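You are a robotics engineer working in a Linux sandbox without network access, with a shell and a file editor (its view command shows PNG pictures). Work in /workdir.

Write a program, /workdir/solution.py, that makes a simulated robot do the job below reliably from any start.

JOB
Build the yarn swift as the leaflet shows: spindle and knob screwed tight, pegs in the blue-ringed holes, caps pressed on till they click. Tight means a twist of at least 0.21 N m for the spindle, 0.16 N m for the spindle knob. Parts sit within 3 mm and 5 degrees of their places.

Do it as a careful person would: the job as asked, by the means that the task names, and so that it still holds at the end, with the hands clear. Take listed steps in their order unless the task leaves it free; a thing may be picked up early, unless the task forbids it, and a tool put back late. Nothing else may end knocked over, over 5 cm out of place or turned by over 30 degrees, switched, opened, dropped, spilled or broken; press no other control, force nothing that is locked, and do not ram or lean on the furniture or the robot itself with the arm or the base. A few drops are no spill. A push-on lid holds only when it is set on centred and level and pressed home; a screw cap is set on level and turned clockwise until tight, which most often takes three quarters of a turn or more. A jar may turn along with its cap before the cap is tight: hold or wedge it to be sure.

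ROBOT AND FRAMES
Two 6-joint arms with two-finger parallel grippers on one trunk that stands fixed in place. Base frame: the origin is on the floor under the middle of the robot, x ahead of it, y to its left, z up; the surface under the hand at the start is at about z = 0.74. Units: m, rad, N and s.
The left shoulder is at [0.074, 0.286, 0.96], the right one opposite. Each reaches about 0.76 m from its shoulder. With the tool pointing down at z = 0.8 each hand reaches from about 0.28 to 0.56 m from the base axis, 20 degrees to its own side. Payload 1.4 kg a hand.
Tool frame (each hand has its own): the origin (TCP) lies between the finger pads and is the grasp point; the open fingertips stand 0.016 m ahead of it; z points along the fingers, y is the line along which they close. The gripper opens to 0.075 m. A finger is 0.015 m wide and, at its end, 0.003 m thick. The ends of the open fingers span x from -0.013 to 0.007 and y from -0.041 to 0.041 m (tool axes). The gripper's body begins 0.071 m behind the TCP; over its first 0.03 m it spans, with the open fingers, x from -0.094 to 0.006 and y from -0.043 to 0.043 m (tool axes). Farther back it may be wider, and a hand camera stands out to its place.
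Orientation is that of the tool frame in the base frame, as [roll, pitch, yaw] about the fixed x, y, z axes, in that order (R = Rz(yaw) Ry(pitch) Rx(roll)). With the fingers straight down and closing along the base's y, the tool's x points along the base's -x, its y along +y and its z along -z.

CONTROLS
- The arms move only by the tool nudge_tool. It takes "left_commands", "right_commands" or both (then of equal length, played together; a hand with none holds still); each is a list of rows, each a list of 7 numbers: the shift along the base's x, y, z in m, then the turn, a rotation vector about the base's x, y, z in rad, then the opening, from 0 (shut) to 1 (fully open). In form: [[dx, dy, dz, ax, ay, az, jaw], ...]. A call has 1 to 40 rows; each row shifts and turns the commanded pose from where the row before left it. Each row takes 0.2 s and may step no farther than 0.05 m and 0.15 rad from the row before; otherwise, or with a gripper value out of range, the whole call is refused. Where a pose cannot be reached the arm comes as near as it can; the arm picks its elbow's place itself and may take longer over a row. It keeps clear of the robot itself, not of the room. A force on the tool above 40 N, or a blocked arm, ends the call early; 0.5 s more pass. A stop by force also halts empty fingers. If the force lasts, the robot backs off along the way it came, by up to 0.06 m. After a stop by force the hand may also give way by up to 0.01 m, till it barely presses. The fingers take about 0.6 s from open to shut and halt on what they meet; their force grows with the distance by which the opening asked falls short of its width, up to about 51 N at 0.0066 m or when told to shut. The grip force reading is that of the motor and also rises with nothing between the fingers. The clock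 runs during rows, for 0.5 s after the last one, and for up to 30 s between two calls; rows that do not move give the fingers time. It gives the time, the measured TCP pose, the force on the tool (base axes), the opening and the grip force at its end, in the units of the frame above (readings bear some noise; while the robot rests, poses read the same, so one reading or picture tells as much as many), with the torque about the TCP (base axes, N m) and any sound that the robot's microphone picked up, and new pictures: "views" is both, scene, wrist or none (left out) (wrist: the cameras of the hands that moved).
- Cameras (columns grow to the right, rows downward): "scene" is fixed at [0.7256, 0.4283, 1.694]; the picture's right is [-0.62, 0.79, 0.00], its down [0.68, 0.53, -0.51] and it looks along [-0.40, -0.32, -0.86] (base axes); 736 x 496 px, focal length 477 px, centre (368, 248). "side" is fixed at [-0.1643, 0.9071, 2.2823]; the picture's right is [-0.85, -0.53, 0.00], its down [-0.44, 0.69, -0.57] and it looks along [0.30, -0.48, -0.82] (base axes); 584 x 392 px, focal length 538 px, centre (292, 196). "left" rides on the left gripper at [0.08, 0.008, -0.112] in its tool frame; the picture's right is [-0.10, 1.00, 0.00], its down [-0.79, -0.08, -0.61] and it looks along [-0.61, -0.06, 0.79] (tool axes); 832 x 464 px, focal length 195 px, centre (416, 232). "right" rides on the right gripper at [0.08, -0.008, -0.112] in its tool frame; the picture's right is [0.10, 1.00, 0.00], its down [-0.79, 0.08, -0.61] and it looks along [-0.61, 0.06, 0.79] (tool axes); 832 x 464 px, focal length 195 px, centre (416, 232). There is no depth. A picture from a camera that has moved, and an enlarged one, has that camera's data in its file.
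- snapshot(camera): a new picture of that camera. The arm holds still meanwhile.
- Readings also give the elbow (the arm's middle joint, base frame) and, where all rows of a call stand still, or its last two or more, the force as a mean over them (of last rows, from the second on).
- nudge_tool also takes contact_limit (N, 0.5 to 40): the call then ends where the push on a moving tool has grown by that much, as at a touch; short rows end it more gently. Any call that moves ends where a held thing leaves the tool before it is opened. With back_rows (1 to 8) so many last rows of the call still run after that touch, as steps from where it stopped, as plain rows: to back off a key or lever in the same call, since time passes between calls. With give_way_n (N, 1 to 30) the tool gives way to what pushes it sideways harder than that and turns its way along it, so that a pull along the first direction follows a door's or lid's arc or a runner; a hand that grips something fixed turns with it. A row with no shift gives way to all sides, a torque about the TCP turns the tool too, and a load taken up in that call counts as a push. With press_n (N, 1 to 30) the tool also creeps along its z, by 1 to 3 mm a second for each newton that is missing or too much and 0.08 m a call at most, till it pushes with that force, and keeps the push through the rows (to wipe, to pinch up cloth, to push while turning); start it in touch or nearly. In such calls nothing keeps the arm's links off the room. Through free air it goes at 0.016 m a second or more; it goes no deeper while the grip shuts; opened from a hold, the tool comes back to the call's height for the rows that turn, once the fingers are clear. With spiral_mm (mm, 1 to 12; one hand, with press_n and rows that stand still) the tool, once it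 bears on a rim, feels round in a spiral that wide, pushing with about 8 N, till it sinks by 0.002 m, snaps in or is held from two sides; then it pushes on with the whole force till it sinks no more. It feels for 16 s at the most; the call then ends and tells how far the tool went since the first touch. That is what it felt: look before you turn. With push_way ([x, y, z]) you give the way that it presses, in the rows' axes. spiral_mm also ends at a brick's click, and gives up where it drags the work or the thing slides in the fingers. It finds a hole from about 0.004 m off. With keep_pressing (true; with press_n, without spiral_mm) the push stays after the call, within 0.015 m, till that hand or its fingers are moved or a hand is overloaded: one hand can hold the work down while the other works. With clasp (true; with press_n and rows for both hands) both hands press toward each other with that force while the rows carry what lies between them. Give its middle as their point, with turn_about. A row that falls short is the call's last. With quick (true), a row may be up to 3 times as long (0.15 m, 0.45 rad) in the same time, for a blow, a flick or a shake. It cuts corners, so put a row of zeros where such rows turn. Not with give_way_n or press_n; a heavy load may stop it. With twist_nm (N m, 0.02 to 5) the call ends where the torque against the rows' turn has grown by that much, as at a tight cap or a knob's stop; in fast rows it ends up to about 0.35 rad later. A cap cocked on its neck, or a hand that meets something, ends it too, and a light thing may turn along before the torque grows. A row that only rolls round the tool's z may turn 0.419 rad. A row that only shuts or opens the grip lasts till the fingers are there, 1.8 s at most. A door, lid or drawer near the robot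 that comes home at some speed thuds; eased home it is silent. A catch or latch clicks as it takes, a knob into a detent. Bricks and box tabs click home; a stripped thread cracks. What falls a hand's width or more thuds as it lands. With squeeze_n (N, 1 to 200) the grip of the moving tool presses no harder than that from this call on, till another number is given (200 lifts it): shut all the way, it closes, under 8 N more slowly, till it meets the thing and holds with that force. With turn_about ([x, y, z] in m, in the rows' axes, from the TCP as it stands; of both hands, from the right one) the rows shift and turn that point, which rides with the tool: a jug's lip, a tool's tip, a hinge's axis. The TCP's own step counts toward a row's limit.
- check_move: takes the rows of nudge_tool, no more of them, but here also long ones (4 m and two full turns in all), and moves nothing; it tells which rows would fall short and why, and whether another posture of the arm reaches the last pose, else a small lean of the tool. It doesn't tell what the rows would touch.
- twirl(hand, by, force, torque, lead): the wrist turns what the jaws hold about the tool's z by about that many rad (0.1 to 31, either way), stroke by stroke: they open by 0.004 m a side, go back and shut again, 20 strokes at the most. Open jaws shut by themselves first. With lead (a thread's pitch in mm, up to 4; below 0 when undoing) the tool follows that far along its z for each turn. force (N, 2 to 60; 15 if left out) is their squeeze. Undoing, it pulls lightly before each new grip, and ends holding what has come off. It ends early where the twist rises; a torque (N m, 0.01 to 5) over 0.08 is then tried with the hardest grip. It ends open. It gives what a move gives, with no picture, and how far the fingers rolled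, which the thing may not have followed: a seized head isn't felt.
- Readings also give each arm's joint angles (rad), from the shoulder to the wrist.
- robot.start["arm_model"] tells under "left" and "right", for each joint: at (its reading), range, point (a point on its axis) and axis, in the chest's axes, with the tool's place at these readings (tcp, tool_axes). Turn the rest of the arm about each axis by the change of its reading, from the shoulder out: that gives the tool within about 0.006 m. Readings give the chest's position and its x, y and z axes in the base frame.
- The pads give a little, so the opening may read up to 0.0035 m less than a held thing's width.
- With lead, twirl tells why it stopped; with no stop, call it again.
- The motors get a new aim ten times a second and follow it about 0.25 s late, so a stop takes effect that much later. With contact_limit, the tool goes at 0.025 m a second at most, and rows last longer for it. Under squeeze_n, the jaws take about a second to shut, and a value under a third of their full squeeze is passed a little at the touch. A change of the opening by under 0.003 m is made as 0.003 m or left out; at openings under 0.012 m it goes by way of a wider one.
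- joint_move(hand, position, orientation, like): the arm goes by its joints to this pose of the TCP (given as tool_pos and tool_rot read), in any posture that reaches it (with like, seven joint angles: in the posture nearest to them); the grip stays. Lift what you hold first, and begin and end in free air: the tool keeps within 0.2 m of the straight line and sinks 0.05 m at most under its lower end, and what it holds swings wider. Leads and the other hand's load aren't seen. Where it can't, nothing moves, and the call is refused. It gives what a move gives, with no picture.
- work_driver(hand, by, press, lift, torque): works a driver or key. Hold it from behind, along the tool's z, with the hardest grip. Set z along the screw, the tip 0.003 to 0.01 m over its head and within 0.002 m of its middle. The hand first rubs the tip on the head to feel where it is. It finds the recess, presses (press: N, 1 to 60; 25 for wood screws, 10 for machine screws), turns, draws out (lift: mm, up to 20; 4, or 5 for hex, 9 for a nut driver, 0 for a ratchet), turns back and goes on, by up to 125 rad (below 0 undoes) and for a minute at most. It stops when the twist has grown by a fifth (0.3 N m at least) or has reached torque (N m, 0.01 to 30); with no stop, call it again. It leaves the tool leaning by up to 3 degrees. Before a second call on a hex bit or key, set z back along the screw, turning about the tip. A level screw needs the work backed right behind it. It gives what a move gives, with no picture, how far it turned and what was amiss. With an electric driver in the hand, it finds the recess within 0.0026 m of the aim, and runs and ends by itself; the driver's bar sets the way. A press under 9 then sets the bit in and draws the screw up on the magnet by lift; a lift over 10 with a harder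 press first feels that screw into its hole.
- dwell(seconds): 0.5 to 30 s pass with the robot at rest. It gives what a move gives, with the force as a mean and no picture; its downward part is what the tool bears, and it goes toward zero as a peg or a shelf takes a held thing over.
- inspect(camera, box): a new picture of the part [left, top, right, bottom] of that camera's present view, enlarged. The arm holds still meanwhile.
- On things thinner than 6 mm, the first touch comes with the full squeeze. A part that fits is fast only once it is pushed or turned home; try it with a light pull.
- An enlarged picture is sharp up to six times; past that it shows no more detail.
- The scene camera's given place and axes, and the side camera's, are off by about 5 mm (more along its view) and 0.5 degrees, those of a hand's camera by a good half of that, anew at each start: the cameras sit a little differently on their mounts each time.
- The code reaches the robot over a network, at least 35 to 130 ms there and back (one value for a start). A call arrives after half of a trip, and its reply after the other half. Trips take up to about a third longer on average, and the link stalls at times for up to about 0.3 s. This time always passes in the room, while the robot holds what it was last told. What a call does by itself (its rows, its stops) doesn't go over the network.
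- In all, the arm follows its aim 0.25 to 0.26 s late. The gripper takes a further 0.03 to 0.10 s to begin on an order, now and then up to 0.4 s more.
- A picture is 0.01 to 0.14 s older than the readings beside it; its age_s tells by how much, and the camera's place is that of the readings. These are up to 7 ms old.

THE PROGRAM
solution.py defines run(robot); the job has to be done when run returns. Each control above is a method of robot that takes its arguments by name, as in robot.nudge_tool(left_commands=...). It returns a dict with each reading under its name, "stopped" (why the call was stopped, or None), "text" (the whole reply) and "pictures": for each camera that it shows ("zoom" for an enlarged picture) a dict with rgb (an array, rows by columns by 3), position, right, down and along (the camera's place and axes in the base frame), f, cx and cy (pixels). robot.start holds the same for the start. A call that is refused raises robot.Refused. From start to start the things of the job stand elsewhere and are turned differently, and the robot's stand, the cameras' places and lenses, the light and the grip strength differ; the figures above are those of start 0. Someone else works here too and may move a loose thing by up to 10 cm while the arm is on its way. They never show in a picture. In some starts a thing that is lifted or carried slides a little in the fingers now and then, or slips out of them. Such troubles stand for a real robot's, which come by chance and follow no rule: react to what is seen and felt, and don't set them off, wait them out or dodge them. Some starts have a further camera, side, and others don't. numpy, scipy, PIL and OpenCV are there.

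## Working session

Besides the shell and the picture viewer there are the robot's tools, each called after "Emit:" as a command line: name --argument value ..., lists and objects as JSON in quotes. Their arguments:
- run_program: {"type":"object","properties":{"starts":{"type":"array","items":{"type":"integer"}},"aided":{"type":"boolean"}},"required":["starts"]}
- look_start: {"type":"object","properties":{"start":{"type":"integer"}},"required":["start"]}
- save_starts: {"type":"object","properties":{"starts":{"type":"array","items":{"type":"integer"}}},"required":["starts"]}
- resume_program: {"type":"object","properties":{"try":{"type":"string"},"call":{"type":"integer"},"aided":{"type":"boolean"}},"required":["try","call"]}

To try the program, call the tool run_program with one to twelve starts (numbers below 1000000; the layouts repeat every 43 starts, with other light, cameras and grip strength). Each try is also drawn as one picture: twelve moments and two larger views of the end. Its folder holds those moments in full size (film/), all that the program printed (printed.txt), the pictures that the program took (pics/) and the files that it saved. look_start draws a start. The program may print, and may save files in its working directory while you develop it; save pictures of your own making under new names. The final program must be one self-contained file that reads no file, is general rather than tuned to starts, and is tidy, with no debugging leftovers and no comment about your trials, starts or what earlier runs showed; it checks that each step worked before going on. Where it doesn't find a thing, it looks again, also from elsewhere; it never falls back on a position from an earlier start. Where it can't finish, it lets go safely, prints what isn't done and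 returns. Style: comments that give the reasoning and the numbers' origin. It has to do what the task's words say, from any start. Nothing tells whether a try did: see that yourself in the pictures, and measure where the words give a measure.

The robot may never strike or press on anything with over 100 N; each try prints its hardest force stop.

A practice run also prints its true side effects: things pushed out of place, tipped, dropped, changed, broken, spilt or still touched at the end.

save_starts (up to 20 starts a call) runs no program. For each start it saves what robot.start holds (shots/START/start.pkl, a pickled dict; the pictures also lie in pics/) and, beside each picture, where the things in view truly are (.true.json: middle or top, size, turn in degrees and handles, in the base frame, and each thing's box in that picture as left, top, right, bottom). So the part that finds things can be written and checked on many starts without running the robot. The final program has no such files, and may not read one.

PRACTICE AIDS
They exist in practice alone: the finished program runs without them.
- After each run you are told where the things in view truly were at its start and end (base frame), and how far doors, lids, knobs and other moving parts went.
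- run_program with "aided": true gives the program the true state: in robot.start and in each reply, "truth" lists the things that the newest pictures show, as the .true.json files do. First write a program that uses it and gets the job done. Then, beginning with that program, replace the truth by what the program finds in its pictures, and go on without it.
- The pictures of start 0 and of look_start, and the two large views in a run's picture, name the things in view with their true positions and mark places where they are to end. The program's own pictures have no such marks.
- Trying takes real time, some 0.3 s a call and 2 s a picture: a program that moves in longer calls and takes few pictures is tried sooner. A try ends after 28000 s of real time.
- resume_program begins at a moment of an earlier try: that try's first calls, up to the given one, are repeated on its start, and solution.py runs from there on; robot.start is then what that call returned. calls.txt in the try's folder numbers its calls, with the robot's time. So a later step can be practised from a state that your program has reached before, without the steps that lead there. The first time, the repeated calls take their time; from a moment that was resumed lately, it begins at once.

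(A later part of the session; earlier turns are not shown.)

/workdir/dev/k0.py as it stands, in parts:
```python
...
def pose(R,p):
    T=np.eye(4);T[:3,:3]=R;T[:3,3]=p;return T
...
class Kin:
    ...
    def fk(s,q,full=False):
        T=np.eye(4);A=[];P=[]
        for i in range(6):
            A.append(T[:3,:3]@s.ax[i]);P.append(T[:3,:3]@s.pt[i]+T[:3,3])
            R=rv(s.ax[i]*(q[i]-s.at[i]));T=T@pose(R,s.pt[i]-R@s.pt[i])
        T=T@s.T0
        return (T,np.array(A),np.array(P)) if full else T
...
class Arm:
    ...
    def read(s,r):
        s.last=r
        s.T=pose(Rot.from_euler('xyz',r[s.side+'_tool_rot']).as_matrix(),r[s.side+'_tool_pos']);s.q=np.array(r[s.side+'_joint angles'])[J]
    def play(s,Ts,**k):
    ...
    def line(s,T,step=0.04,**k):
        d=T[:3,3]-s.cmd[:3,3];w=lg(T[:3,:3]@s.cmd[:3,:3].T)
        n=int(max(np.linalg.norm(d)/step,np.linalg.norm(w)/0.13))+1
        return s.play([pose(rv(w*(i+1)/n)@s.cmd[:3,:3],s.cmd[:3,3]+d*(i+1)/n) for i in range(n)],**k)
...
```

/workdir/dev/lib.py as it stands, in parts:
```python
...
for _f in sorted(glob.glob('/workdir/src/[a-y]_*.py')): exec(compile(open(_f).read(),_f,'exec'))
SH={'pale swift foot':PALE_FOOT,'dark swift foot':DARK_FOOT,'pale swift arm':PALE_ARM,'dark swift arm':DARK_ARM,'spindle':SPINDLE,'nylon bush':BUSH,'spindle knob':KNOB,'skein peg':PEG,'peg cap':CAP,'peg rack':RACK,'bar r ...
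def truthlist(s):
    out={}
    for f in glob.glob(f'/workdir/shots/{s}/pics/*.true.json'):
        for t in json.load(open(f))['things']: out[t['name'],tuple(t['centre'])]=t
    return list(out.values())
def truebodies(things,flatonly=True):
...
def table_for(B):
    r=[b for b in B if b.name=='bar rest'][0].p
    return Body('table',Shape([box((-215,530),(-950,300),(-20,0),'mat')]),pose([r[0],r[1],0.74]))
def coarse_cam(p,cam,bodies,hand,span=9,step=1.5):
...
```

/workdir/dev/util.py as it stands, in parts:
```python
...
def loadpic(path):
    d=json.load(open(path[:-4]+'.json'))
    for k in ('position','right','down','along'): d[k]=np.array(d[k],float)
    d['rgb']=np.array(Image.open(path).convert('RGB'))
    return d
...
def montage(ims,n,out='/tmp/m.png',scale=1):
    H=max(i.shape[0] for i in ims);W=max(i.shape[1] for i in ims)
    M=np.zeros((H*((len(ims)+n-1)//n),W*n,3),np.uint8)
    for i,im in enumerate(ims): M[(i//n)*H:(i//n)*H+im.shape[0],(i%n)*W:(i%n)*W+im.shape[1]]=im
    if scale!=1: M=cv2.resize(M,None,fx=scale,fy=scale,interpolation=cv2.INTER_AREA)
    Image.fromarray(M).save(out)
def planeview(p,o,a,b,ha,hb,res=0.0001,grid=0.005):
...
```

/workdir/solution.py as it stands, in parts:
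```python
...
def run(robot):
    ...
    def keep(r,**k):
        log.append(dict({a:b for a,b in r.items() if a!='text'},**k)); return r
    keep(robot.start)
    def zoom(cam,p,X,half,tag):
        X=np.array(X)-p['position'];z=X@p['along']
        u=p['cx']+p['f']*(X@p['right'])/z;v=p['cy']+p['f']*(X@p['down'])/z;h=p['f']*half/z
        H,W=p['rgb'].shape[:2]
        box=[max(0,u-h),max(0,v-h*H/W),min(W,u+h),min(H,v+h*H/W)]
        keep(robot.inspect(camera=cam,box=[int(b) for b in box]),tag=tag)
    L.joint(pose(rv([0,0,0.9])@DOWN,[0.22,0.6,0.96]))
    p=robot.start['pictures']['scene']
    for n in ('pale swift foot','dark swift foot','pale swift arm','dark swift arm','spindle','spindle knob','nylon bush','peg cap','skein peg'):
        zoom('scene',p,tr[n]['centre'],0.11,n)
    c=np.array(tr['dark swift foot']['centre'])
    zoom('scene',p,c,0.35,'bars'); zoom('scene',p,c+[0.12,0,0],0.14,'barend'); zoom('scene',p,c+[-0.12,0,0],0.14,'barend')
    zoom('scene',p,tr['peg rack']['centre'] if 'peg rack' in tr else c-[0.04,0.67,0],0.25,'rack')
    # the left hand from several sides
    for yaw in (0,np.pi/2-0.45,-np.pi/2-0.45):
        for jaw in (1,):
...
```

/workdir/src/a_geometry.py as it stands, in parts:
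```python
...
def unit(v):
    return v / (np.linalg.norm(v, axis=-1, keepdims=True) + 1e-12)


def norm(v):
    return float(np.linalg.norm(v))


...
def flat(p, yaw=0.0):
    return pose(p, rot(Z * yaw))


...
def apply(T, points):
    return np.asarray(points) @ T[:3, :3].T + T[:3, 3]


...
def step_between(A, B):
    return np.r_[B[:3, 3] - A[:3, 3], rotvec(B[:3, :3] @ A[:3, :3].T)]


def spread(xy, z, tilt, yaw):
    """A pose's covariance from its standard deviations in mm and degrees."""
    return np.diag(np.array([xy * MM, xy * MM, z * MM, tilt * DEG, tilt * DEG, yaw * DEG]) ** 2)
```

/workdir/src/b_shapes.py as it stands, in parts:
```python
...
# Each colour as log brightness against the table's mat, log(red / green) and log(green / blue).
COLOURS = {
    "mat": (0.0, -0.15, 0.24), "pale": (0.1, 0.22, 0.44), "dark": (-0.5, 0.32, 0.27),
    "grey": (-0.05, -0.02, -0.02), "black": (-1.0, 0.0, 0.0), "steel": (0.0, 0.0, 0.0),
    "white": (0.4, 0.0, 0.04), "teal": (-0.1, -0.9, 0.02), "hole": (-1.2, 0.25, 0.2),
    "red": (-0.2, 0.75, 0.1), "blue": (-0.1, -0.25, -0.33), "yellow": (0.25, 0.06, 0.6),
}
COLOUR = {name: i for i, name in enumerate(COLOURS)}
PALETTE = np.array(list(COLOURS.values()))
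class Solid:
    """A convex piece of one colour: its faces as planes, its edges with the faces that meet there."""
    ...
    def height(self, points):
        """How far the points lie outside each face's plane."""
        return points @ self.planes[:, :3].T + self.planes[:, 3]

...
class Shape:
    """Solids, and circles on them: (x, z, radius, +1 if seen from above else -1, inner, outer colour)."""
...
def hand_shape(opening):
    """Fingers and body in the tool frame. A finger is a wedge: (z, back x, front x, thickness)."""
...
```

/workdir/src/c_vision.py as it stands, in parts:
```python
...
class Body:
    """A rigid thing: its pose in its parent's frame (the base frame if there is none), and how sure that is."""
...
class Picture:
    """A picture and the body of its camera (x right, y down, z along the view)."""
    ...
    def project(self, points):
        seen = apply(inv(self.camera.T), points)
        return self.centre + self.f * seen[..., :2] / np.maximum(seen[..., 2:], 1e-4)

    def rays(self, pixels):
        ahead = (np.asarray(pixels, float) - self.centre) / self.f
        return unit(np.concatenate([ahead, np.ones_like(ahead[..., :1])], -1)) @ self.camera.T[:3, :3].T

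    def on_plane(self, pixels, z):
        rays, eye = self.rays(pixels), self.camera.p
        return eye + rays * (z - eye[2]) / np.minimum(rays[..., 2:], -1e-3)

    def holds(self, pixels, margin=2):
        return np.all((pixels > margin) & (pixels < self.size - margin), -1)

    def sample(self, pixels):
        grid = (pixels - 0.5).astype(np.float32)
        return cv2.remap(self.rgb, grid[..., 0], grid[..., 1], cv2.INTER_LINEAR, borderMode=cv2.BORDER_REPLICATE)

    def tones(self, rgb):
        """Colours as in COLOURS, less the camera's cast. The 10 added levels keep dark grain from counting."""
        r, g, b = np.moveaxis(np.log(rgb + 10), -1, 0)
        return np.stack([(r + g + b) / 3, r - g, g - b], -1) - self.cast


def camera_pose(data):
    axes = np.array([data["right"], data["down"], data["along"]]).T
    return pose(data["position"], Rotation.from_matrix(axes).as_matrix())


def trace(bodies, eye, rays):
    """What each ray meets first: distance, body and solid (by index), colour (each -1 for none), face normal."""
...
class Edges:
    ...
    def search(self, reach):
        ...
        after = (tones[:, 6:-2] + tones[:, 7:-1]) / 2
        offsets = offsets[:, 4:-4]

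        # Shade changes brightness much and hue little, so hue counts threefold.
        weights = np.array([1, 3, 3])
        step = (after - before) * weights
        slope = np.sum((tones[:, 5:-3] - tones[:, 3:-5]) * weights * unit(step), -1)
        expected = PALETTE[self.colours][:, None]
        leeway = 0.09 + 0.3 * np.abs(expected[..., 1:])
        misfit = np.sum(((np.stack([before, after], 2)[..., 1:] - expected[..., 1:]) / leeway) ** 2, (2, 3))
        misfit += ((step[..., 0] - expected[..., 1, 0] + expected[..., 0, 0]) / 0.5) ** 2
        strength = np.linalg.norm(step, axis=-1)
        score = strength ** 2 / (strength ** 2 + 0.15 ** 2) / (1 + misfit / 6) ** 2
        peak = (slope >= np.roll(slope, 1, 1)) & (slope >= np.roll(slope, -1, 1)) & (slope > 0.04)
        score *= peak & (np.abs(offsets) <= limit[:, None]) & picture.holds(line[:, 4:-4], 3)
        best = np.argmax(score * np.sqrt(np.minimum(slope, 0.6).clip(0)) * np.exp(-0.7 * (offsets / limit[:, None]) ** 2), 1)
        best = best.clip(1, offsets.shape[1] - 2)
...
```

```bash
cd /workdir; cat > /tmp/t.py <<'E'
exec(open('/workdir/dev/lib.py').read())
from k0 import Kin
from scipy.optimize import least_squares
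np.set_printoptions(linewidth=200,suppress=True,precision=2)
out=pickle.load(open('/tmp/cal.pkl','rb'))
def grav(k,q):
    T,A,P=k.fk(q,True)
    ms=[(1.0,(P[1]+P[2])/2,2),(1.0,(P[2]+P[3])/2,3),(0.45,P[3],3),(0.4,P[4],4),(0.8,apply(T,[-0.044,0,-0.09]),6)]
    return np.array([sum(m*9.8*np.cross(c-P[j],-Z)@A[j] for m,c,n in ms if j<n) for j in range(6)])
for s,rows in out.items():
    k=Kin(pickle.load(open(f'runs/004_start{s}/log.pkl','rb'))[0],'left')
    prev=k.at
    for r in rows:
        r['g']=grav(k,r['q']); r['dir']=np.sign(r['q']-prev); prev=r['q']; r['F']=k.fk(r['q'])
        r['W']=np.linalg.cholesky(np.linalg.inv(r['cov']+spread(.3,.3,.05,.05))).T
    print(s,'fk vs reading',np.abs([step_between(r['F'],r['Tr'])/np.r_[[MM]*3,[DEG]*3] for r in rows]).max(0))
    for name,use in (('off',[0]),('off+mount',[0,1]),('+grav',[0,1,2]),('+dir',[0,1,2,3]),('+base',[0,1,2,4]),('+signgrav',[0,1,2,5]),('+gain',[0,1,2,6])):
        def model(x,r):
            v=np.zeros((7,6));v[use]=x.reshape(-1,6)
            dq=(v[0]+v[2]*r['g']+v[3]*r['dir']+v[5]*np.tanh(r['g']/0.05)+v[6]*(r['q']-k.at))*DEG
            T=k.fk(r['q']+dq)@inv(r['F'])@r['Tr']
            return pose(v[4,:3]*MM,rot(v[4,3:]*DEG))@T@pose(v[1,:3]*MM,rot(v[1,3:]*DEG))
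        sig=np.array([[3]*6,[2,2,2,.4,.4,.4],[1]*6,[.5]*6,[3,3,3,.5,.5,.5],[.5]*6,[1]*6])[use].ravel()
        f=lambda x:np.r_[np.concatenate([r['W']@step_between(model(x,r),r['T']) for r in rows]),x/sig]
        o=least_squares(f,np.zeros(6*len(use)))
        E=np.array([step_between(model(o.x,r),r['T'])/np.r_[[MM]*3,[DEG]*3] for r in rows])
        print('  ',name.ljust(10),round(o.cost),E.std(0),o.x[-6:], o.x[:6] if len(use)>1 else '')
E
time python3 /tmp/t.py
```

```text
0 fk vs reading [0.51 0.56 0.56 0.14 0.14 0.13]
   off        1373 [1.77 1.83 1.25 0.39 0.22 0.13] [ 0.29  0.64  0.22 -0.29  0.77 -1.09] 
   off+mount  876 [0.91 1.53 0.84 0.37 0.2  0.12] [-1.21  1.24  2.25 -0.46 -0.   -0.29] [ 0.27  0.25  0.17  0.13  0.39 -1.35]
   +grav      736 [0.83 1.64 0.49 0.35 0.24 0.12] [ 0.   -0.07  0.14  0.18  0.33  0.  ] [ 0.32  0.72 -0.93  0.36  0.48 -1.3 ]
   +dir       480 [0.7  1.33 0.56 0.33 0.23 0.12] [-0.18 -0.09 -0.07 -0.03  0.12 -0.01] [ 0.35  0.89 -1.43  0.33  0.51 -1.18]
   +base      132 [0.45 0.52 0.42 0.17 0.11 0.12] [13.33 -0.25 -2.84 -0.   -1.09 -1.87] [-1.78  0.21  0.64  0.34  0.66 -1.35]
   +signgrav  736 [0.84 1.64 0.49 0.35 0.23 0.12] [-0.    0.02 -0.03 -0.03  0.02  0.01] [ 0.32  0.69 -0.9   0.38  0.48 -1.3 ]
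   +gain      478 [0.7  0.88 0.56 0.34 0.17 0.2 ] [-0.82 -0.15  0.26 -0.62 -0.24  0.08] [-0.29  0.3  -3.6   0.83  0.54 -1.09]
2 fk vs reading [0.34 0.65 0.61 0.06 0.17 0.1 ]
   off        2433 [1.59 3.39 3.49 0.54 0.34 0.19] [-0.14 -2.89  3.7  -4.53  0.07  3.36] 
   off+mount  2125 [2.24 3.15 3.16 0.59 0.26 0.19] [-0.49 -0.17 -2.6   0.54  0.06 -0.11] [ 0.02 -2.58  3.94 -5.03  0.47  3.33]
   +grav      1127 [1.84 3.17 1.42 0.6  0.63 0.17] [ 0.    0.27  0.05  0.14  1.18 -0.  ] [-0.1  -5.6   4.3  -4.99  0.26  3.31]
   +dir       1038 [1.9  3.11 1.43 0.62 0.66 0.15] [-0.01  0.06  0.09 -0.04 -0.17 -0.03] [-0.15 -6.03  3.44 -4.74  0.22  3.27]
   +base      222 [0.9  1.04 0.7  0.31 0.3  0.16] [ 2.28  4.72 -1.71  0.11 -1.08 -0.19] [-0.03 -0.26  0.79 -4.16  0.04  3.61]
   +signgrav  1116 [1.86 3.18 1.4  0.6  0.62 0.17] [-0.   -0.15  0.11  0.35  0.04 -0.01] [-0.11 -5.45  4.12 -5.26  0.27  3.29]
   +gain      884 [1.68 2.39 1.46 0.58 0.61 0.29] [ 0.85 -0.79  0.05  2.03 -1.01 -0.1 ] [-0.45 -6.29  9.42 -5.68  0.18  3.28]
16 fk vs reading [0.45 0.48 0.61 0.12 0.14 0.13]
   off        1000 [1.03 2.48 1.21 0.42 0.24 0.26] [ 0.08 -0.36  0.51 -1.01  0.73  3.7 ] 
   off+mount  651 [0.72 1.34 1.02 0.41 0.23 0.25] [-2.26 -0.71 -1.68  0.13  0.06 -0.07] [ 0.1  -0.38  1.01 -1.45  0.82  3.63]
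   +grav      539 [0.6  1.17 0.75 0.38 0.25 0.24] [ 0.    0.1  -0.09  0.78  1.43  0.01] [ 0.08 -1.99  1.54 -1.25  0.77  3.58]
   +dir       307 [0.56 1.1  0.65 0.43 0.22 0.12] [-0.15 -0.03  0.01 -0.09 -0.06 -0.16] [ 0.05 -2.06  0.85 -1.1   0.77  3.62]
   +base      366 [0.59 1.03 0.69 0.15 0.22 0.22] [10.92 -1.42 -0.37 -0.31 -1.31 -1.59] [-1.22  0.09  1.05 -1.25  1.04  3.79]
   +signgrav  513 [0.61 1.14 0.77 0.36 0.25 0.23] [-0.   -0.05  0.04  0.17  0.33  0.03] [ 0.08 -1.97  1.49 -1.41  0.81  3.57]
   +gain      498 [0.65 1.25 0.77 0.4  0.24 0.23] [-0.2   0.52  0.14  0.81 -2.02 -0.05] [ 0.13 -1.52  2.27 -1.4   0.75  3.6 ]
real	0m12.888s
user	0m12.947s
sys	0m0.090s
```

```bash
cd /workdir; cat > /tmp/t.py <<'E'
exec(open('/workdir/dev/lib.py').read())
from k0 import Kin
from scipy.optimize import least_squares
np.set_printoptions(linewidth=200,suppress=True,precision=2)
out=pickle.load(open('/tmp/cal.pkl','rb'))
def grav(k,q):
    T,A,P=k.fk(q,True)
    ms=[(1.0,(P[1]+P[2])/2,2),(1.0,(P[2]+P[3])/2,3),(0.45,P[3],3),(0.4,P[4],4),(0.8,apply(T,[-0.044,0,-0.09]),6)]
    return np.array([sum(m*9.8*np.cross(c-P[j],-Z)@A[j] for m,c,n in ms if j<n) for j in range(6)])
U=np.r_[[MM]*3,[DEG]*3]
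for s,rows in out.items():
    k=Kin(pickle.load(open(f'runs/004_start{s}/log.pkl','rb'))[0],'left')
    prev=k.at
    for r in rows:
        r['g']=grav(k,r['q']); r['dir']=np.sign(r['q']-prev); prev=r['q']; F,A,P=k.fk(r['q'],True)
        r['W']=np.linalg.cholesky(np.linalg.inv(r['cov']+spread(.3,.3,.05,.05))).T
        Jm=np.r_[np.cross(A,F[:3,3]-P).T,A.T]*DEG
        R=F[:3,:3]; tool=np.block([[R*MM,0*R],[0*R,R*DEG]])
        lever=F[:3,3]-P[1]
        base=np.block([[np.eye(3)*MM,np.cross(np.eye(3),lever).T*DEG],[0*R,np.eye(3)*DEG]])
        Jp=Jm.copy();Jp[3:]=0;Jr=Jm.copy();Jr[:3]=0
        rad=np.cross(A[1],Z); links=np.r_[np.array([rad,unit(P[2]-P[1]),unit(P[3]-P[2]),unit(P[4]-P[3]),A[1],Z]).T*MM,np.zeros((3,6))]
        r['B']=dict(off=(Jm,3),mount=(tool,[2,2,2,.4,.4,.4]),grav=(Jm*r['g'],1),dir=(Jm*r['dir'],.5),base=(base,[5,5,5,1,1,1]),pos=(Jp,3),gain=(Jm*(r['q']-k.at),1),links=(links,5),
            shift=(base[:,:3],5),tilt=(base[:,3:],1),toolrot=(tool[:,3:],3),wrot=(np.r_[0*R,np.eye(3)*DEG],3))
        r['e']=step_between(r['Tr'],r['T'])
    print(s)
    for use in ('off mount','off mount pos','off mount shift','off mount tilt','off mount links','off mount wrot','off mount wrot dir','off mount base dir','off mount tilt dir','off mount tilt dir grav','off mount wrot dir pos','off mount base dir pos links grav wrot gain'):
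        use=use.split()
        Bs=[np.hstack([r['B'][u][0] for u in use]) for r in rows]
        sig=np.concatenate([np.ones(rows[0]['B'][u][0].shape[1])*rows[0]['B'][u][1] for u in use])
        A=np.vstack([r['W']@b for r,b in zip(rows,Bs)]+[np.diag(1/sig)]);y=np.concatenate([r['W']@r['e'] for r in rows]+[0*sig])
        x=np.linalg.lstsq(A,y,rcond=None)[0]
        E=np.array([(r['e']-b@x)/U for r,b in zip(rows,Bs)])
        print('  ',' '.join(use)[:26].ljust(26),round(np.sum((A@x-y)**2)/2),E.std(0),x[:6],x[12:21])
E
time python3 /tmp/t.py
```

```text
0
   off mount                  875 [0.91 1.54 0.83 0.36 0.2  0.12] [ 0.26  0.25  0.18  0.13  0.39 -1.08] []
   off mount pos              772 [0.9  1.59 0.88 0.35 0.16 0.13] [-0.24  0.06  0.74 -0.19  0.48 -1.57] [ 0.39 -0.45  0.23 -0.7  -0.58 -1.28]
   off mount shift            276 [0.75 0.64 0.76 0.35 0.14 0.13] [ 0.07 -0.57  1.41 -0.08  0.59 -1.3 ] [ 6.62 -1.99 -0.91]
   off mount tilt             432 [0.69 1.27 1.05 0.3  0.16 0.12] [ 3.92  2.01  0.4  -0.1   0.6  -1.25] [-0.18 -1.79  3.78]
   off mount links            691 [0.78 1.69 0.48 0.34 0.17 0.12] [ 0.03 -0.34  0.87  0.11  0.5  -1.34] [ 4.97  1.73 -0.33 -1.46 -2.15 -2.05]
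   off mount wrot             704 [0.77 1.57 1.25 0.24 0.19 0.13] [ 0.37  0.84 -0.39  0.85  0.43 -1.72] [-0.06 -0.88  0.75]
   off mount wrot dir         475 [0.71 1.22 1.17 0.24 0.18 0.12] [ 0.32  0.97 -0.53  0.9   0.32 -1.58] [ 0.11 -0.78  0.59 -0.19 -0.06  0.04 -0.01 -0.   -0.02]
   off mount base dir         71 [0.47 0.55 0.36 0.22 0.13 0.06] [ 0.17  0.84  0.56  0.46  0.54 -1.3 ] [ 4.16 -1.91 -3.76  0.05 -1.15  0.12 -0.12 -0.04 -0.02]
   off mount tilt dir         270 [0.62 0.99 0.89 0.26 0.15 0.09] [ 4.07  2.    0.22  0.06  0.51 -1.25] [-0.06 -1.66  3.97 -0.16 -0.04  0.04 -0.01 -0.05 -0.03]
   off mount tilt dir grav    154 [0.54 1.01 0.48 0.24 0.18 0.07] [ 2.8   2.29 -0.58  0.34  0.63 -1.13] [-0.08 -1.72  2.56 -0.15 -0.05 -0.04 -0.02 -0.   -0.03]
   off mount wrot dir pos     288 [0.67 1.27 0.85 0.24 0.15 0.1 ] [ 0.03  0.67  1.17  0.35  0.49 -1.46] [-0.01 -1.51  0.17 -0.18 -0.03  0.02 -0.02 -0.04 -0.03]
   off mount base dir pos lin 41 [0.38 0.5  0.24 0.18 0.1  0.04] [ 0.07  0.23  0.58  0.44  0.56 -1.24] [ 4.15 -2.06 -0.85  0.   -1.56 -0.01 -0.12 -0.05 -0.03]
2
   off mount                  2168 [2.17 3.17 3.26 0.61 0.27 0.18] [-0.01 -2.66  3.93 -4.93  0.37  3.37] []
   off mount pos              1575 [1.66 3.   3.02 0.51 0.25 0.16] [ 0.53 -1.39 -0.68 -1.9   0.27  3.92] [-0.56  1.03  1.74  0.52  0.32  0.12]
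   off mount shift            349 [0.91 1.18 0.92 0.46 0.29 0.16] [ 0.17 -0.75  1.24 -4.59 -0.    3.62] [-13.69   3.02   1.8 ]
   off mount tilt             1916 [1.93 3.15 3.38 0.79 0.26 0.17] [-6.52 -3.89  3.82 -4.77 -0.13  3.75] [ 0.65  1.18 -6.77]
   off mount links            844 [1.37 3.16 0.68 0.54 0.24 0.16] [ 0.19 -0.09 -0.48 -3.52  0.12  3.61] [-14.28  -2.46  -2.06  -1.23   2.51  -5.5 ]
   off mount wrot             1998 [2.05 3.05 3.04 0.5  0.23 0.17] [-0.14 -2.1   3.27 -4.08  0.23  4.25] [ 0.22 -0.79 -0.99]
   off mount wrot dir         1612 [1.94 3.07 2.72 0.49 0.34 0.15] [-0.15 -2.54  3.76 -4.43  0.15  3.79] [ 0.18 -0.68 -0.55 -0.    0.07 -0.18 -0.02 -0.16 -0.05]
   off mount base dir         113 [0.81 1.03 0.56 0.36 0.26 0.08] [-0.18  0.57  0.37 -4.   -0.16  3.64] [-15.88   2.97  -1.31   0.22  -1.09  -0.32  -0.14  -0.    -0.03]
   off mount tilt dir         1509 [1.84 3.27 2.86 0.78 0.37 0.13] [-4.77 -4.05  4.23 -5.1  -0.19  3.62] [ 0.65  1.08 -4.91 -0.04  0.06 -0.21 -0.03 -0.09 -0.05]
   off mount tilt dir grav    918 [1.73 3.16 1.38 0.79 0.64 0.13] [-2.39 -6.86  3.79 -4.66 -0.21  3.39] [ 0.47  0.88 -2.29 -0.04  0.05  0.07 -0.05 -0.14 -0.04]
   off mount wrot dir pos     1351 [1.59 3.08 2.72 0.59 0.31 0.15] [ 0.09 -1.77 -0.27 -2.35 -0.13  3.76] [ 0.39  0.35 -0.2  -0.01  0.06 -0.13 -0.01 -0.1  -0.04]
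   off mount base dir pos lin 90 [0.82 0.91 0.5  0.3  0.26 0.06] [ 0.09 -0.05 -0.16 -2.23 -0.08  3.61] [-15.04   2.79  -0.84   0.32  -0.33  -0.02  -0.15  -0.01  -0.04]
16
   off mount                  651 [0.72 1.35 1.03 0.42 0.23 0.25] [ 0.09 -0.39  1.02 -1.46  0.78  3.65] []
   off mount pos              584 [0.7  1.22 1.04 0.38 0.24 0.25] [ 0.6  -0.26 -0.02 -0.66  0.78  4.13] [-0.53  0.27  0.51 -0.12  0.12  0.42]
   off mount shift            608 [0.6  1.26 0.91 0.39 0.23 0.25] [ 0.33 -0.21  0.81 -1.49  0.74  3.88] [-1.5   1.97  0.19]
   off mount tilt             520 [0.91 1.23 0.92 0.3  0.22 0.24] [-3.45  0.56  1.17 -1.62  1.02  3.71] [-0.29 -0.99 -3.68]
   off mount links            541 [0.71 1.16 0.81 0.39 0.24 0.25] [ 0.3   0.16 -0.34 -0.81  0.69  3.87] [-2.18  1.28 -1.22 -2.28  2.29 -5.61]
   off mount wrot             466 [0.82 1.15 1.03 0.27 0.23 0.23] [ 0.13  0.21  0.35 -0.62  1.15  3.98] [-0.38 -0.97 -0.42]
   off mount wrot dir         261 [0.73 0.9  1.06 0.25 0.19 0.12] [ 0.09  0.24  0.09 -0.25  1.06  3.92] [-0.21 -1.06 -0.35 -0.14 -0.02 -0.02 -0.08 -0.15 -0.14]
   off mount base dir         142 [0.54 0.58 0.61 0.2  0.2  0.12] [ 0.5   1.87 -0.01 -1.14  0.99  3.87] [-4.71  2.55 -0.7  -0.24 -1.72  0.11 -0.17 -0.02 -0.01]
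   off mount tilt dir         288 [0.77 1.04 0.85 0.26 0.21 0.12] [-3.46  0.66  1.14 -1.46  0.98  3.73] [-0.16 -1.2  -3.68 -0.14 -0.03 -0.08 -0.08 -0.18 -0.15]
   off mount tilt dir grav    183 [0.76 0.92 0.49 0.22 0.21 0.1 ] [-2.33 -0.92  0.79 -1.17  0.9   3.63] [-0.14 -1.26 -2.44 -0.13 -0.02  0.02 -0.09 -0.17 -0.15]
   off mount wrot dir pos     242 [0.77 0.84 0.95 0.22 0.2  0.12] [ 0.21  0.17  0.44 -0.16  0.98  3.88] [-0.14 -1.38 -0.19 -0.14 -0.02 -0.04 -0.08 -0.17 -0.14]
   off mount base dir pos lin 90 [0.54 0.38 0.51 0.14 0.17 0.09] [ 0.17  0.89  0.91 -0.22  1.14  3.75] [-2.9   2.85 -1.63 -0.19 -1.19 -0.02 -0.17 -0.02 -0.  ]
real	0m0.623s
user	0m0.661s
sys	0m0.123s
```

```bash
cd /workdir
cat > /tmp/t.py <<'E'
exec(open('/workdir/dev/lib.py').read())
np.set_printoptions(linewidth=200,suppress=True,precision=2)
S={};keep={}
for s in range(20):
    st=pickle.load(open(f'shots/{s}/start.pkl','rb'))
    B=truebodies(truthlist(s)); TAB=table_for(B)
    for name in('scene','left','right'):
        d=st['pictures'][name];cam=Body('c',None,camera_pose(d),cov=spread(8,8,.6,.6) if name=='scene' else spread(15,15,3,3));p=Picture(d,cam);H=[]
        if name!='scene':
            Tr=pose(st[name+'_tool_pos'],Rotation.from_euler('xyz',st[name+'_tool_rot']).as_matrix())
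            H=[Body('hand',hand_shape(0.075),inv(cam.T)@Tr,cam)]
            coarse_cam(p,cam,B+[TAB],H,7.5,2.5)
        F=[b for b in B if b.name!='bar rest']
        r=fit([p],F,[cam],B+[TAB]+H,(15,10,7,5,3,2,1.5))
        q=sum(v[0]*v[1] for v in r.values())/sum(v[1] for v in r.values())
        if q<0.6: print('bad',s,name,q);continue
        keep[s,name]=cam.T
        g=np.stack(np.meshgrid(np.arange(.5,p.size[0],1.),np.arange(.5,p.size[1],1.)),-1)
        c=trace(B+[TAB]+H,cam.p,p.rays(g.reshape(-1,2)));own=c[1].reshape(g.shape[:2]);c=c[3].reshape(g.shape[:2])
        t=p.tones(p.rgb);m0=np.median(t[(c==0)],0);S.setdefault('cast',[]).append(m0)
        for k,n in enumerate(COLOURS):
            m=cv2.erode(((c==k)&(own<=len(B))).astype(np.uint8),np.ones((3,3)))>0
            if m.sum()>5:
                v=t[m]-m0+PALETTE[0]; S.setdefault(n,[]).append(np.r_[np.median(v,0),1.48*np.median(np.abs(v-np.median(v,0)),0)])
        for b in B:
            for x,z,r,_,inner,outer in b.shape.circles:
                X_=apply(b.T,np.array([[x+(7 if inner!='hole' else 0),0,z]])*MM);uv=p.project(X_)
                if p.holds(uv)[0] and p.f/norm(X_[0]-cam.p)>550 and own[int(uv[0,1]),int(uv[0,0])]==B.index(b) and 'arm' in b.name:
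                    S.setdefault('c_'+inner,[]).append(np.r_[p.tones(p.sample(uv[None]))[0,0]-m0+PALETTE[0],0,0,0])
for n,v in S.items():
    v=np.array(v);print(n.ljust(8),len(v),np.median(v,0),'between',v.std(0)[:3],np.percentile(v[:,:3],3,0),np.percentile(v[:,:3],97,0))
pickle.dump(keep,open('/tmp/cams.pkl','wb'))
ims=[]
for s in (6,18,19,5):
    d=dict(pickle.load(open(f'shots/{s}/start.pkl','rb'))['pictures']['scene']);T=keep[s,'scene'];d.update(position=T[:3,3],right=T[:3,0],down=T[:3,1],along=T[:3,2])
    r=[b for b in truebodies(truthlist(s)) if b.name=='bar rest'][0].p
    ims.append(planeview(d,[r[0]+0.15,r[1]-0.33,0.74],[0,-1,0],[-1,0,0],0.7,0.45,0.0015,0.05))
montage(ims,2)
E
time python3 /tmp/t.py
```

```text
bad 1 right 0.39779005524861877
bad 2 right 0.4703296703296703
bad 12 left 0.4349355216881594
bad 16 scene 0.2514395393474088
bad 16 left 0.398970398970399
bad 19 scene 0.439918533604888
bad 19 left 0.41906474820143885
cast     53 [ 5.16 -0.09  0.2 ] between [0.09 0.02 0.03] [ 5.   -0.13  0.14] [ 5.34 -0.04  0.25]
mat      53 [ 0.   -0.15  0.24  0.08  0.01  0.01] between [0. 0. 0.] [ 0.   -0.15  0.24] [ 0.   -0.15  0.24]
pale     53 [0.07 0.09 0.37 0.22 0.08 0.07] between [0.1  0.04 0.03] [-0.2   0.01  0.32] [0.13 0.16 0.4 ]
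dark     53 [-0.39  0.15  0.24  0.19  0.03  0.04] between [0.17 0.03 0.03] [-0.84  0.1   0.19] [-0.26  0.18  0.27]
grey     53 [ 0.1  -0.08  0.06  0.11  0.01  0.01] between [0.07 0.   0.01] [-0.1  -0.09  0.04] [ 0.16 -0.07  0.08]
black    45 [-0.56 -0.05  0.07  0.1   0.01  0.02] between [0.25 0.01 0.02] [-1.09 -0.08  0.03] [-0.03 -0.02  0.1 ]
white    44 [ 0.33 -0.05  0.07  0.02  0.01  0.01] between [0.16 0.02 0.02] [ 0.08 -0.09  0.03] [ 0.38 -0.02  0.11]
teal     52 [-0.1  -0.68  0.05  0.15  0.12  0.01] between [0.13 0.03 0.01] [-0.52 -0.75  0.03] [-0.04 -0.62  0.07]
steel    48 [ 0.19 -0.02  0.09  0.1   0.01  0.01] between [0.19 0.03 0.03] [-0.21 -0.08  0.04] [0.4  0.04 0.15]
c_hole   52 [-1.74  0.33  0.35  0.    0.    0.  ] between [0.46 0.28 0.44] [-2.42  0.05 -0.39] [-1.06  1.19  1.4 ]
c_white  12 [ 0.34 -0.05  0.06  0.    0.    0.  ] between [0.06 0.02 0.03] [ 0.23 -0.09  0.02] [ 0.38 -0.02  0.11]
c_yellow 11 [ 0.13 -0.03  0.46  0.    0.    0.  ] between [0.05 0.02 0.09] [ 0.08 -0.06  0.4 ] [0.21 0.01 0.65]
c_blue   13 [-0.04 -0.21 -0.19  0.    0.    0.  ] between [0.07 0.05 0.04] [-0.18 -0.24 -0.24] [ 0.03 -0.12 -0.13]
c_red    15 [-0.2   0.47  0.16  0.    0.    0.  ] between [0.07 0.07 0.04] [-0.32  0.4   0.14] [-0.11  0.62  0.24]Traceback (most recent call last):
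  File "/tmp/t.py", line 35, in <module>
    d=dict(pickle.load(open(f'shots/{s}/start.pkl','rb'))['pictures']['scene']);T=keep[s,'scene'];d.update(position=T[:3,3],right=T[:3,0],down=T[:3,1],along=T[:3,2])
                                                                                  ~~~~^^^^^^^^^^^
KeyError: (19, 'scene')

real	0m37.256s
user	0m51.019s
sys	0m1.077s
```

View /tmp/m.png

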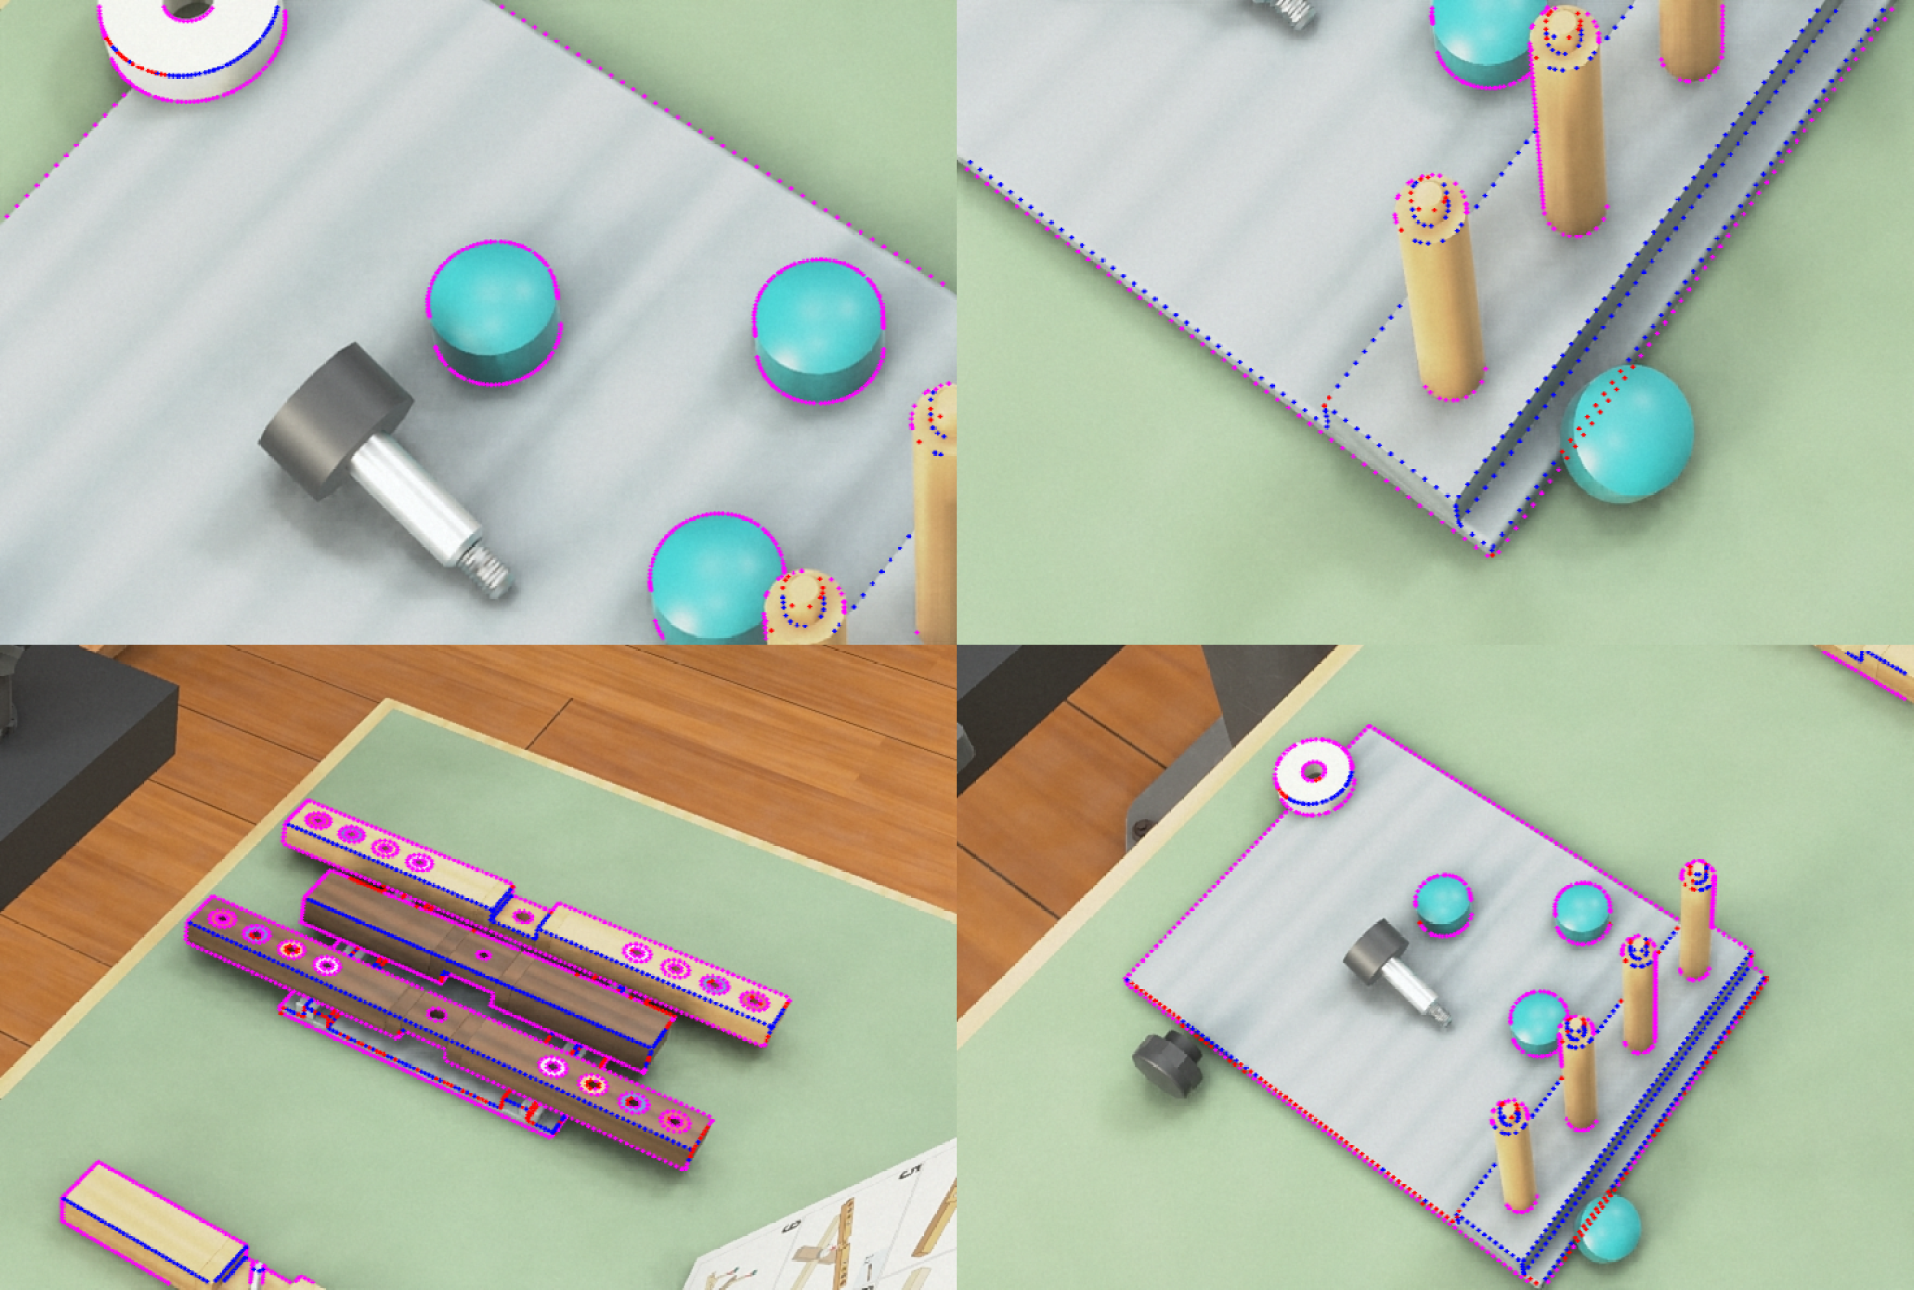

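```bash
cd /workdir; python3 - <<'E'
s=open('src/b_shapes.py').read()
a=s.index('COLOURS = {');b=s.index('COLOUR = {')
s=s[:a]+'''COLOURS = {
    "mat": (0.0, -0.09, 0.2), "pale": (0.05, 0.16, 0.34), "dark": (-0.45, 0.22, 0.21),
    "grey": (0.05, -0.02, 0.02), "black": (-0.8, 0.01, 0.03), "steel": (0.1, 0.01, 0.03),
    "white": (0.33, 0.01, 0.03), "teal": (-0.1, -0.62, 0.01), "hole": (-1.3, 0.2, 0.2),
    "red": (-0.2, 0.53, 0.12), "blue": (-0.04, -0.15, -0.23), "yellow": (0.13, 0.03, 0.44),
}
'''+s[b:]
open('src/b_shapes.py','w').write(s)
s=open('src/c_vision.py').read()
s=s.replace("leeway = 0.09 + 0.3 * np.abs(expected[..., 1:])","leeway = 0.06 + 0.3 * np.abs(expected[..., 1:])")
open('src/c_vision.py','w').write(s)
s=open('/tmp/t.py').read()
s=s.replace("for s in (6,18,19,5)","for s in (6,18,0,1)").replace("(15,10,7,5,3,2,1.5))","(25,15,10,7,5,3,2,1.5))")
open('/tmp/t.py','w').write(s)
E
python3 /tmp/t.py | head -8
```

```text
bad 16 left 0.3761232349165597
bad 19 left 0.37254901960784315
cast     58 [ 5.15 -0.09  0.19] between [0.09 0.03 0.03] [ 5.01 -0.14  0.14] [ 5.34 -0.04  0.25]
mat      58 [ 0.   -0.09  0.2   0.08  0.01  0.01] between [0. 0. 0.] [ 0.   -0.09  0.2 ] [ 0.   -0.09  0.2 ]
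pale     58 [0.07 0.15 0.33 0.21 0.08 0.07] between [0.1  0.04 0.03] [-0.25  0.07  0.28] [0.13 0.22 0.36]
dark     58 [-0.39  0.21  0.2   0.19  0.03  0.04] between [0.18 0.03 0.03] [-0.84  0.17  0.15] [-0.26  0.24  0.23]
grey     58 [ 0.1  -0.02  0.02  0.11  0.01  0.01] between [0.07 0.   0.01] [-0.09 -0.03  0.  ] [ 0.17 -0.01  0.04]
black    50 [-0.54  0.01  0.03  0.09  0.01  0.02] between [0.24 0.01 0.02] [-1.07 -0.01 -0.01] [-0.03  0.03  0.06]
```

View /tmp/m.png

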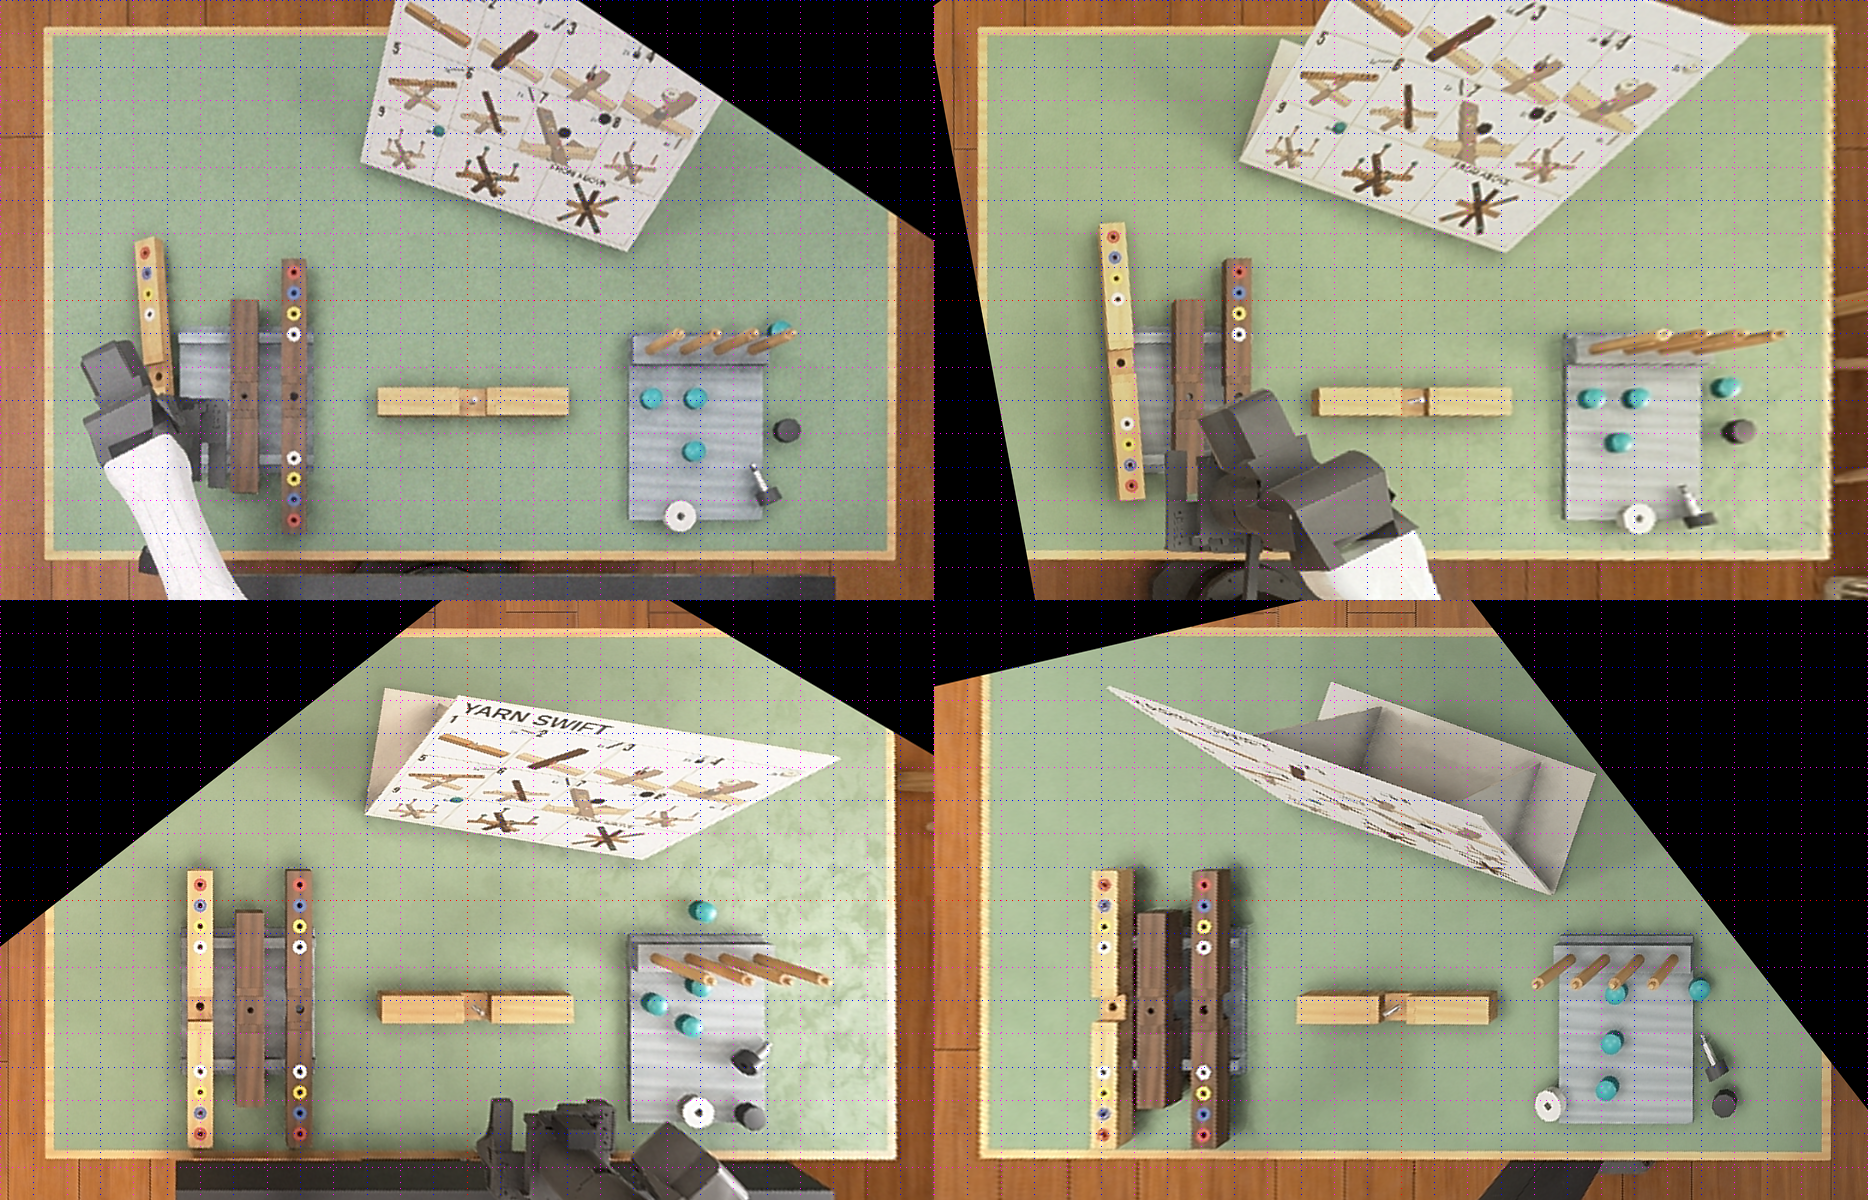

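```bash
cd /workdir; cat >> dev/lib.py <<'E'
def wire(picture,bodies,k=1,col=(255,0,0),im=None):
    if im is None: im=cv2.resize(picture.rgb.astype(np.uint8),None,fx=k,fy=k,interpolation=cv2.INTER_CUBIC)
    for b in bodies:
        eye=apply(inv(b.T),picture.camera.p)
        for so in b.shape.solids:
            f=so.height(eye)>0;a_,b_=f[so.face_a],f[so.face_b]
            for i in np.flatnonzero((a_!=b_)|(a_&so.sharp)):
                P=apply(b.T,[so.starts[i],so.ends[i]])
                if ((P-picture.camera.p)@picture.camera.axis).min()<0.01:continue
                u=np.round((picture.project(P)*k-0.5)*16).clip(-1e6,1e6).astype(int)
                cv2.line(im,tuple(u[0]),tuple(u[1]),col,1,cv2.LINE_AA,4)
    return im
E
cat > /tmp/t.py <<'E'
exec(open('/workdir/dev/lib.py').read())
np.set_printoptions(linewidth=200,suppress=True,precision=3)
keep=pickle.load(open('/tmp/cams.pkl','rb'))
def pic(s): return Picture(pickle.load(open(f'shots/{s}/start.pkl','rb'))['pictures']['scene'],Body('c',None,keep[s,'scene']))
def tri(obs):
    A=np.zeros((3,3));b=np.zeros(3)
    for s,uv in obs:
        p=pic(s);r=p.rays(np.array(uv,float));M=np.eye(3)-np.outer(r,r);A+=M;b+=M@p.camera.p
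    return np.linalg.solve(A,b)
print(tri([(2,(257,121)),(4,(246,139)),(3,(123,260)),(9,(201,87))]))
p=pic(3)
print('leaflet 3',p.on_plane(np.array([[437,397],[510,473],[672,366]],float),0.74))
p=pic(2)
print('leaflet 2',p.on_plane(np.array([[73,383],[277,480],[351,398]],float),0.74))
L=Shape([box((-100,130),(-450,450),(812,872),'black')])
def leaflet(w=420,d=178,h=262,back=150):
    return Shape([Solid([(x,y,z) for y in(-w/2,w/2) for x,z in((0,0),(2,0),(back,h),(back+2,h))],'white'),box((0,d),(-w/2,w/2),(0,2),'white')])
ims=[]
for s,(a,b) in ((3,((437,397),(510,473))),(2,((351,398),(277,480)))):
    p=pic(s);A,B=p.on_plane(np.array([a,b],float),0.74);x=unit(B-A);y=np.cross(Z,x)
    lf=Body('l',leaflet(),flat(A+y*0.21*(1 if s==3 else -1),np.arctan2(x[1],x[0])))
    ims.append(wire(p,[Body('p',L),lf],1.3))
log=pickle.load(open('runs/002_start0/../005_start7/log.pkl','rb'))
d=loadpic('runs/002_start0/pics/007_zoom.png');T=keep[0,'scene'];d.update(position=T[:3,3],right=T[:3,0],down=T[:3,1],along=T[:3,2])
ims.append(planeview(d,[0.37,0.325,0.756],[1,0,0],[0,-1,0],0.14,0.105,0.0003,0.01))
ims.append(wire(pic(4),[Body('p',L)],1.3))
montage(ims,2)
E
python3 /tmp/t.py
```

```text
[ 0.135 -0.442  0.864]
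leaflet 3 [[ 0.639 -0.084  0.74 ]
 [ 0.829 -0.089  0.74 ]
 [ 0.847  0.327  0.74 ]]
leaflet 2 [[ 0.862 -0.262  0.74 ]
 [ 0.82   0.131  0.74 ]
 [ 0.652  0.15   0.74 ]]
```

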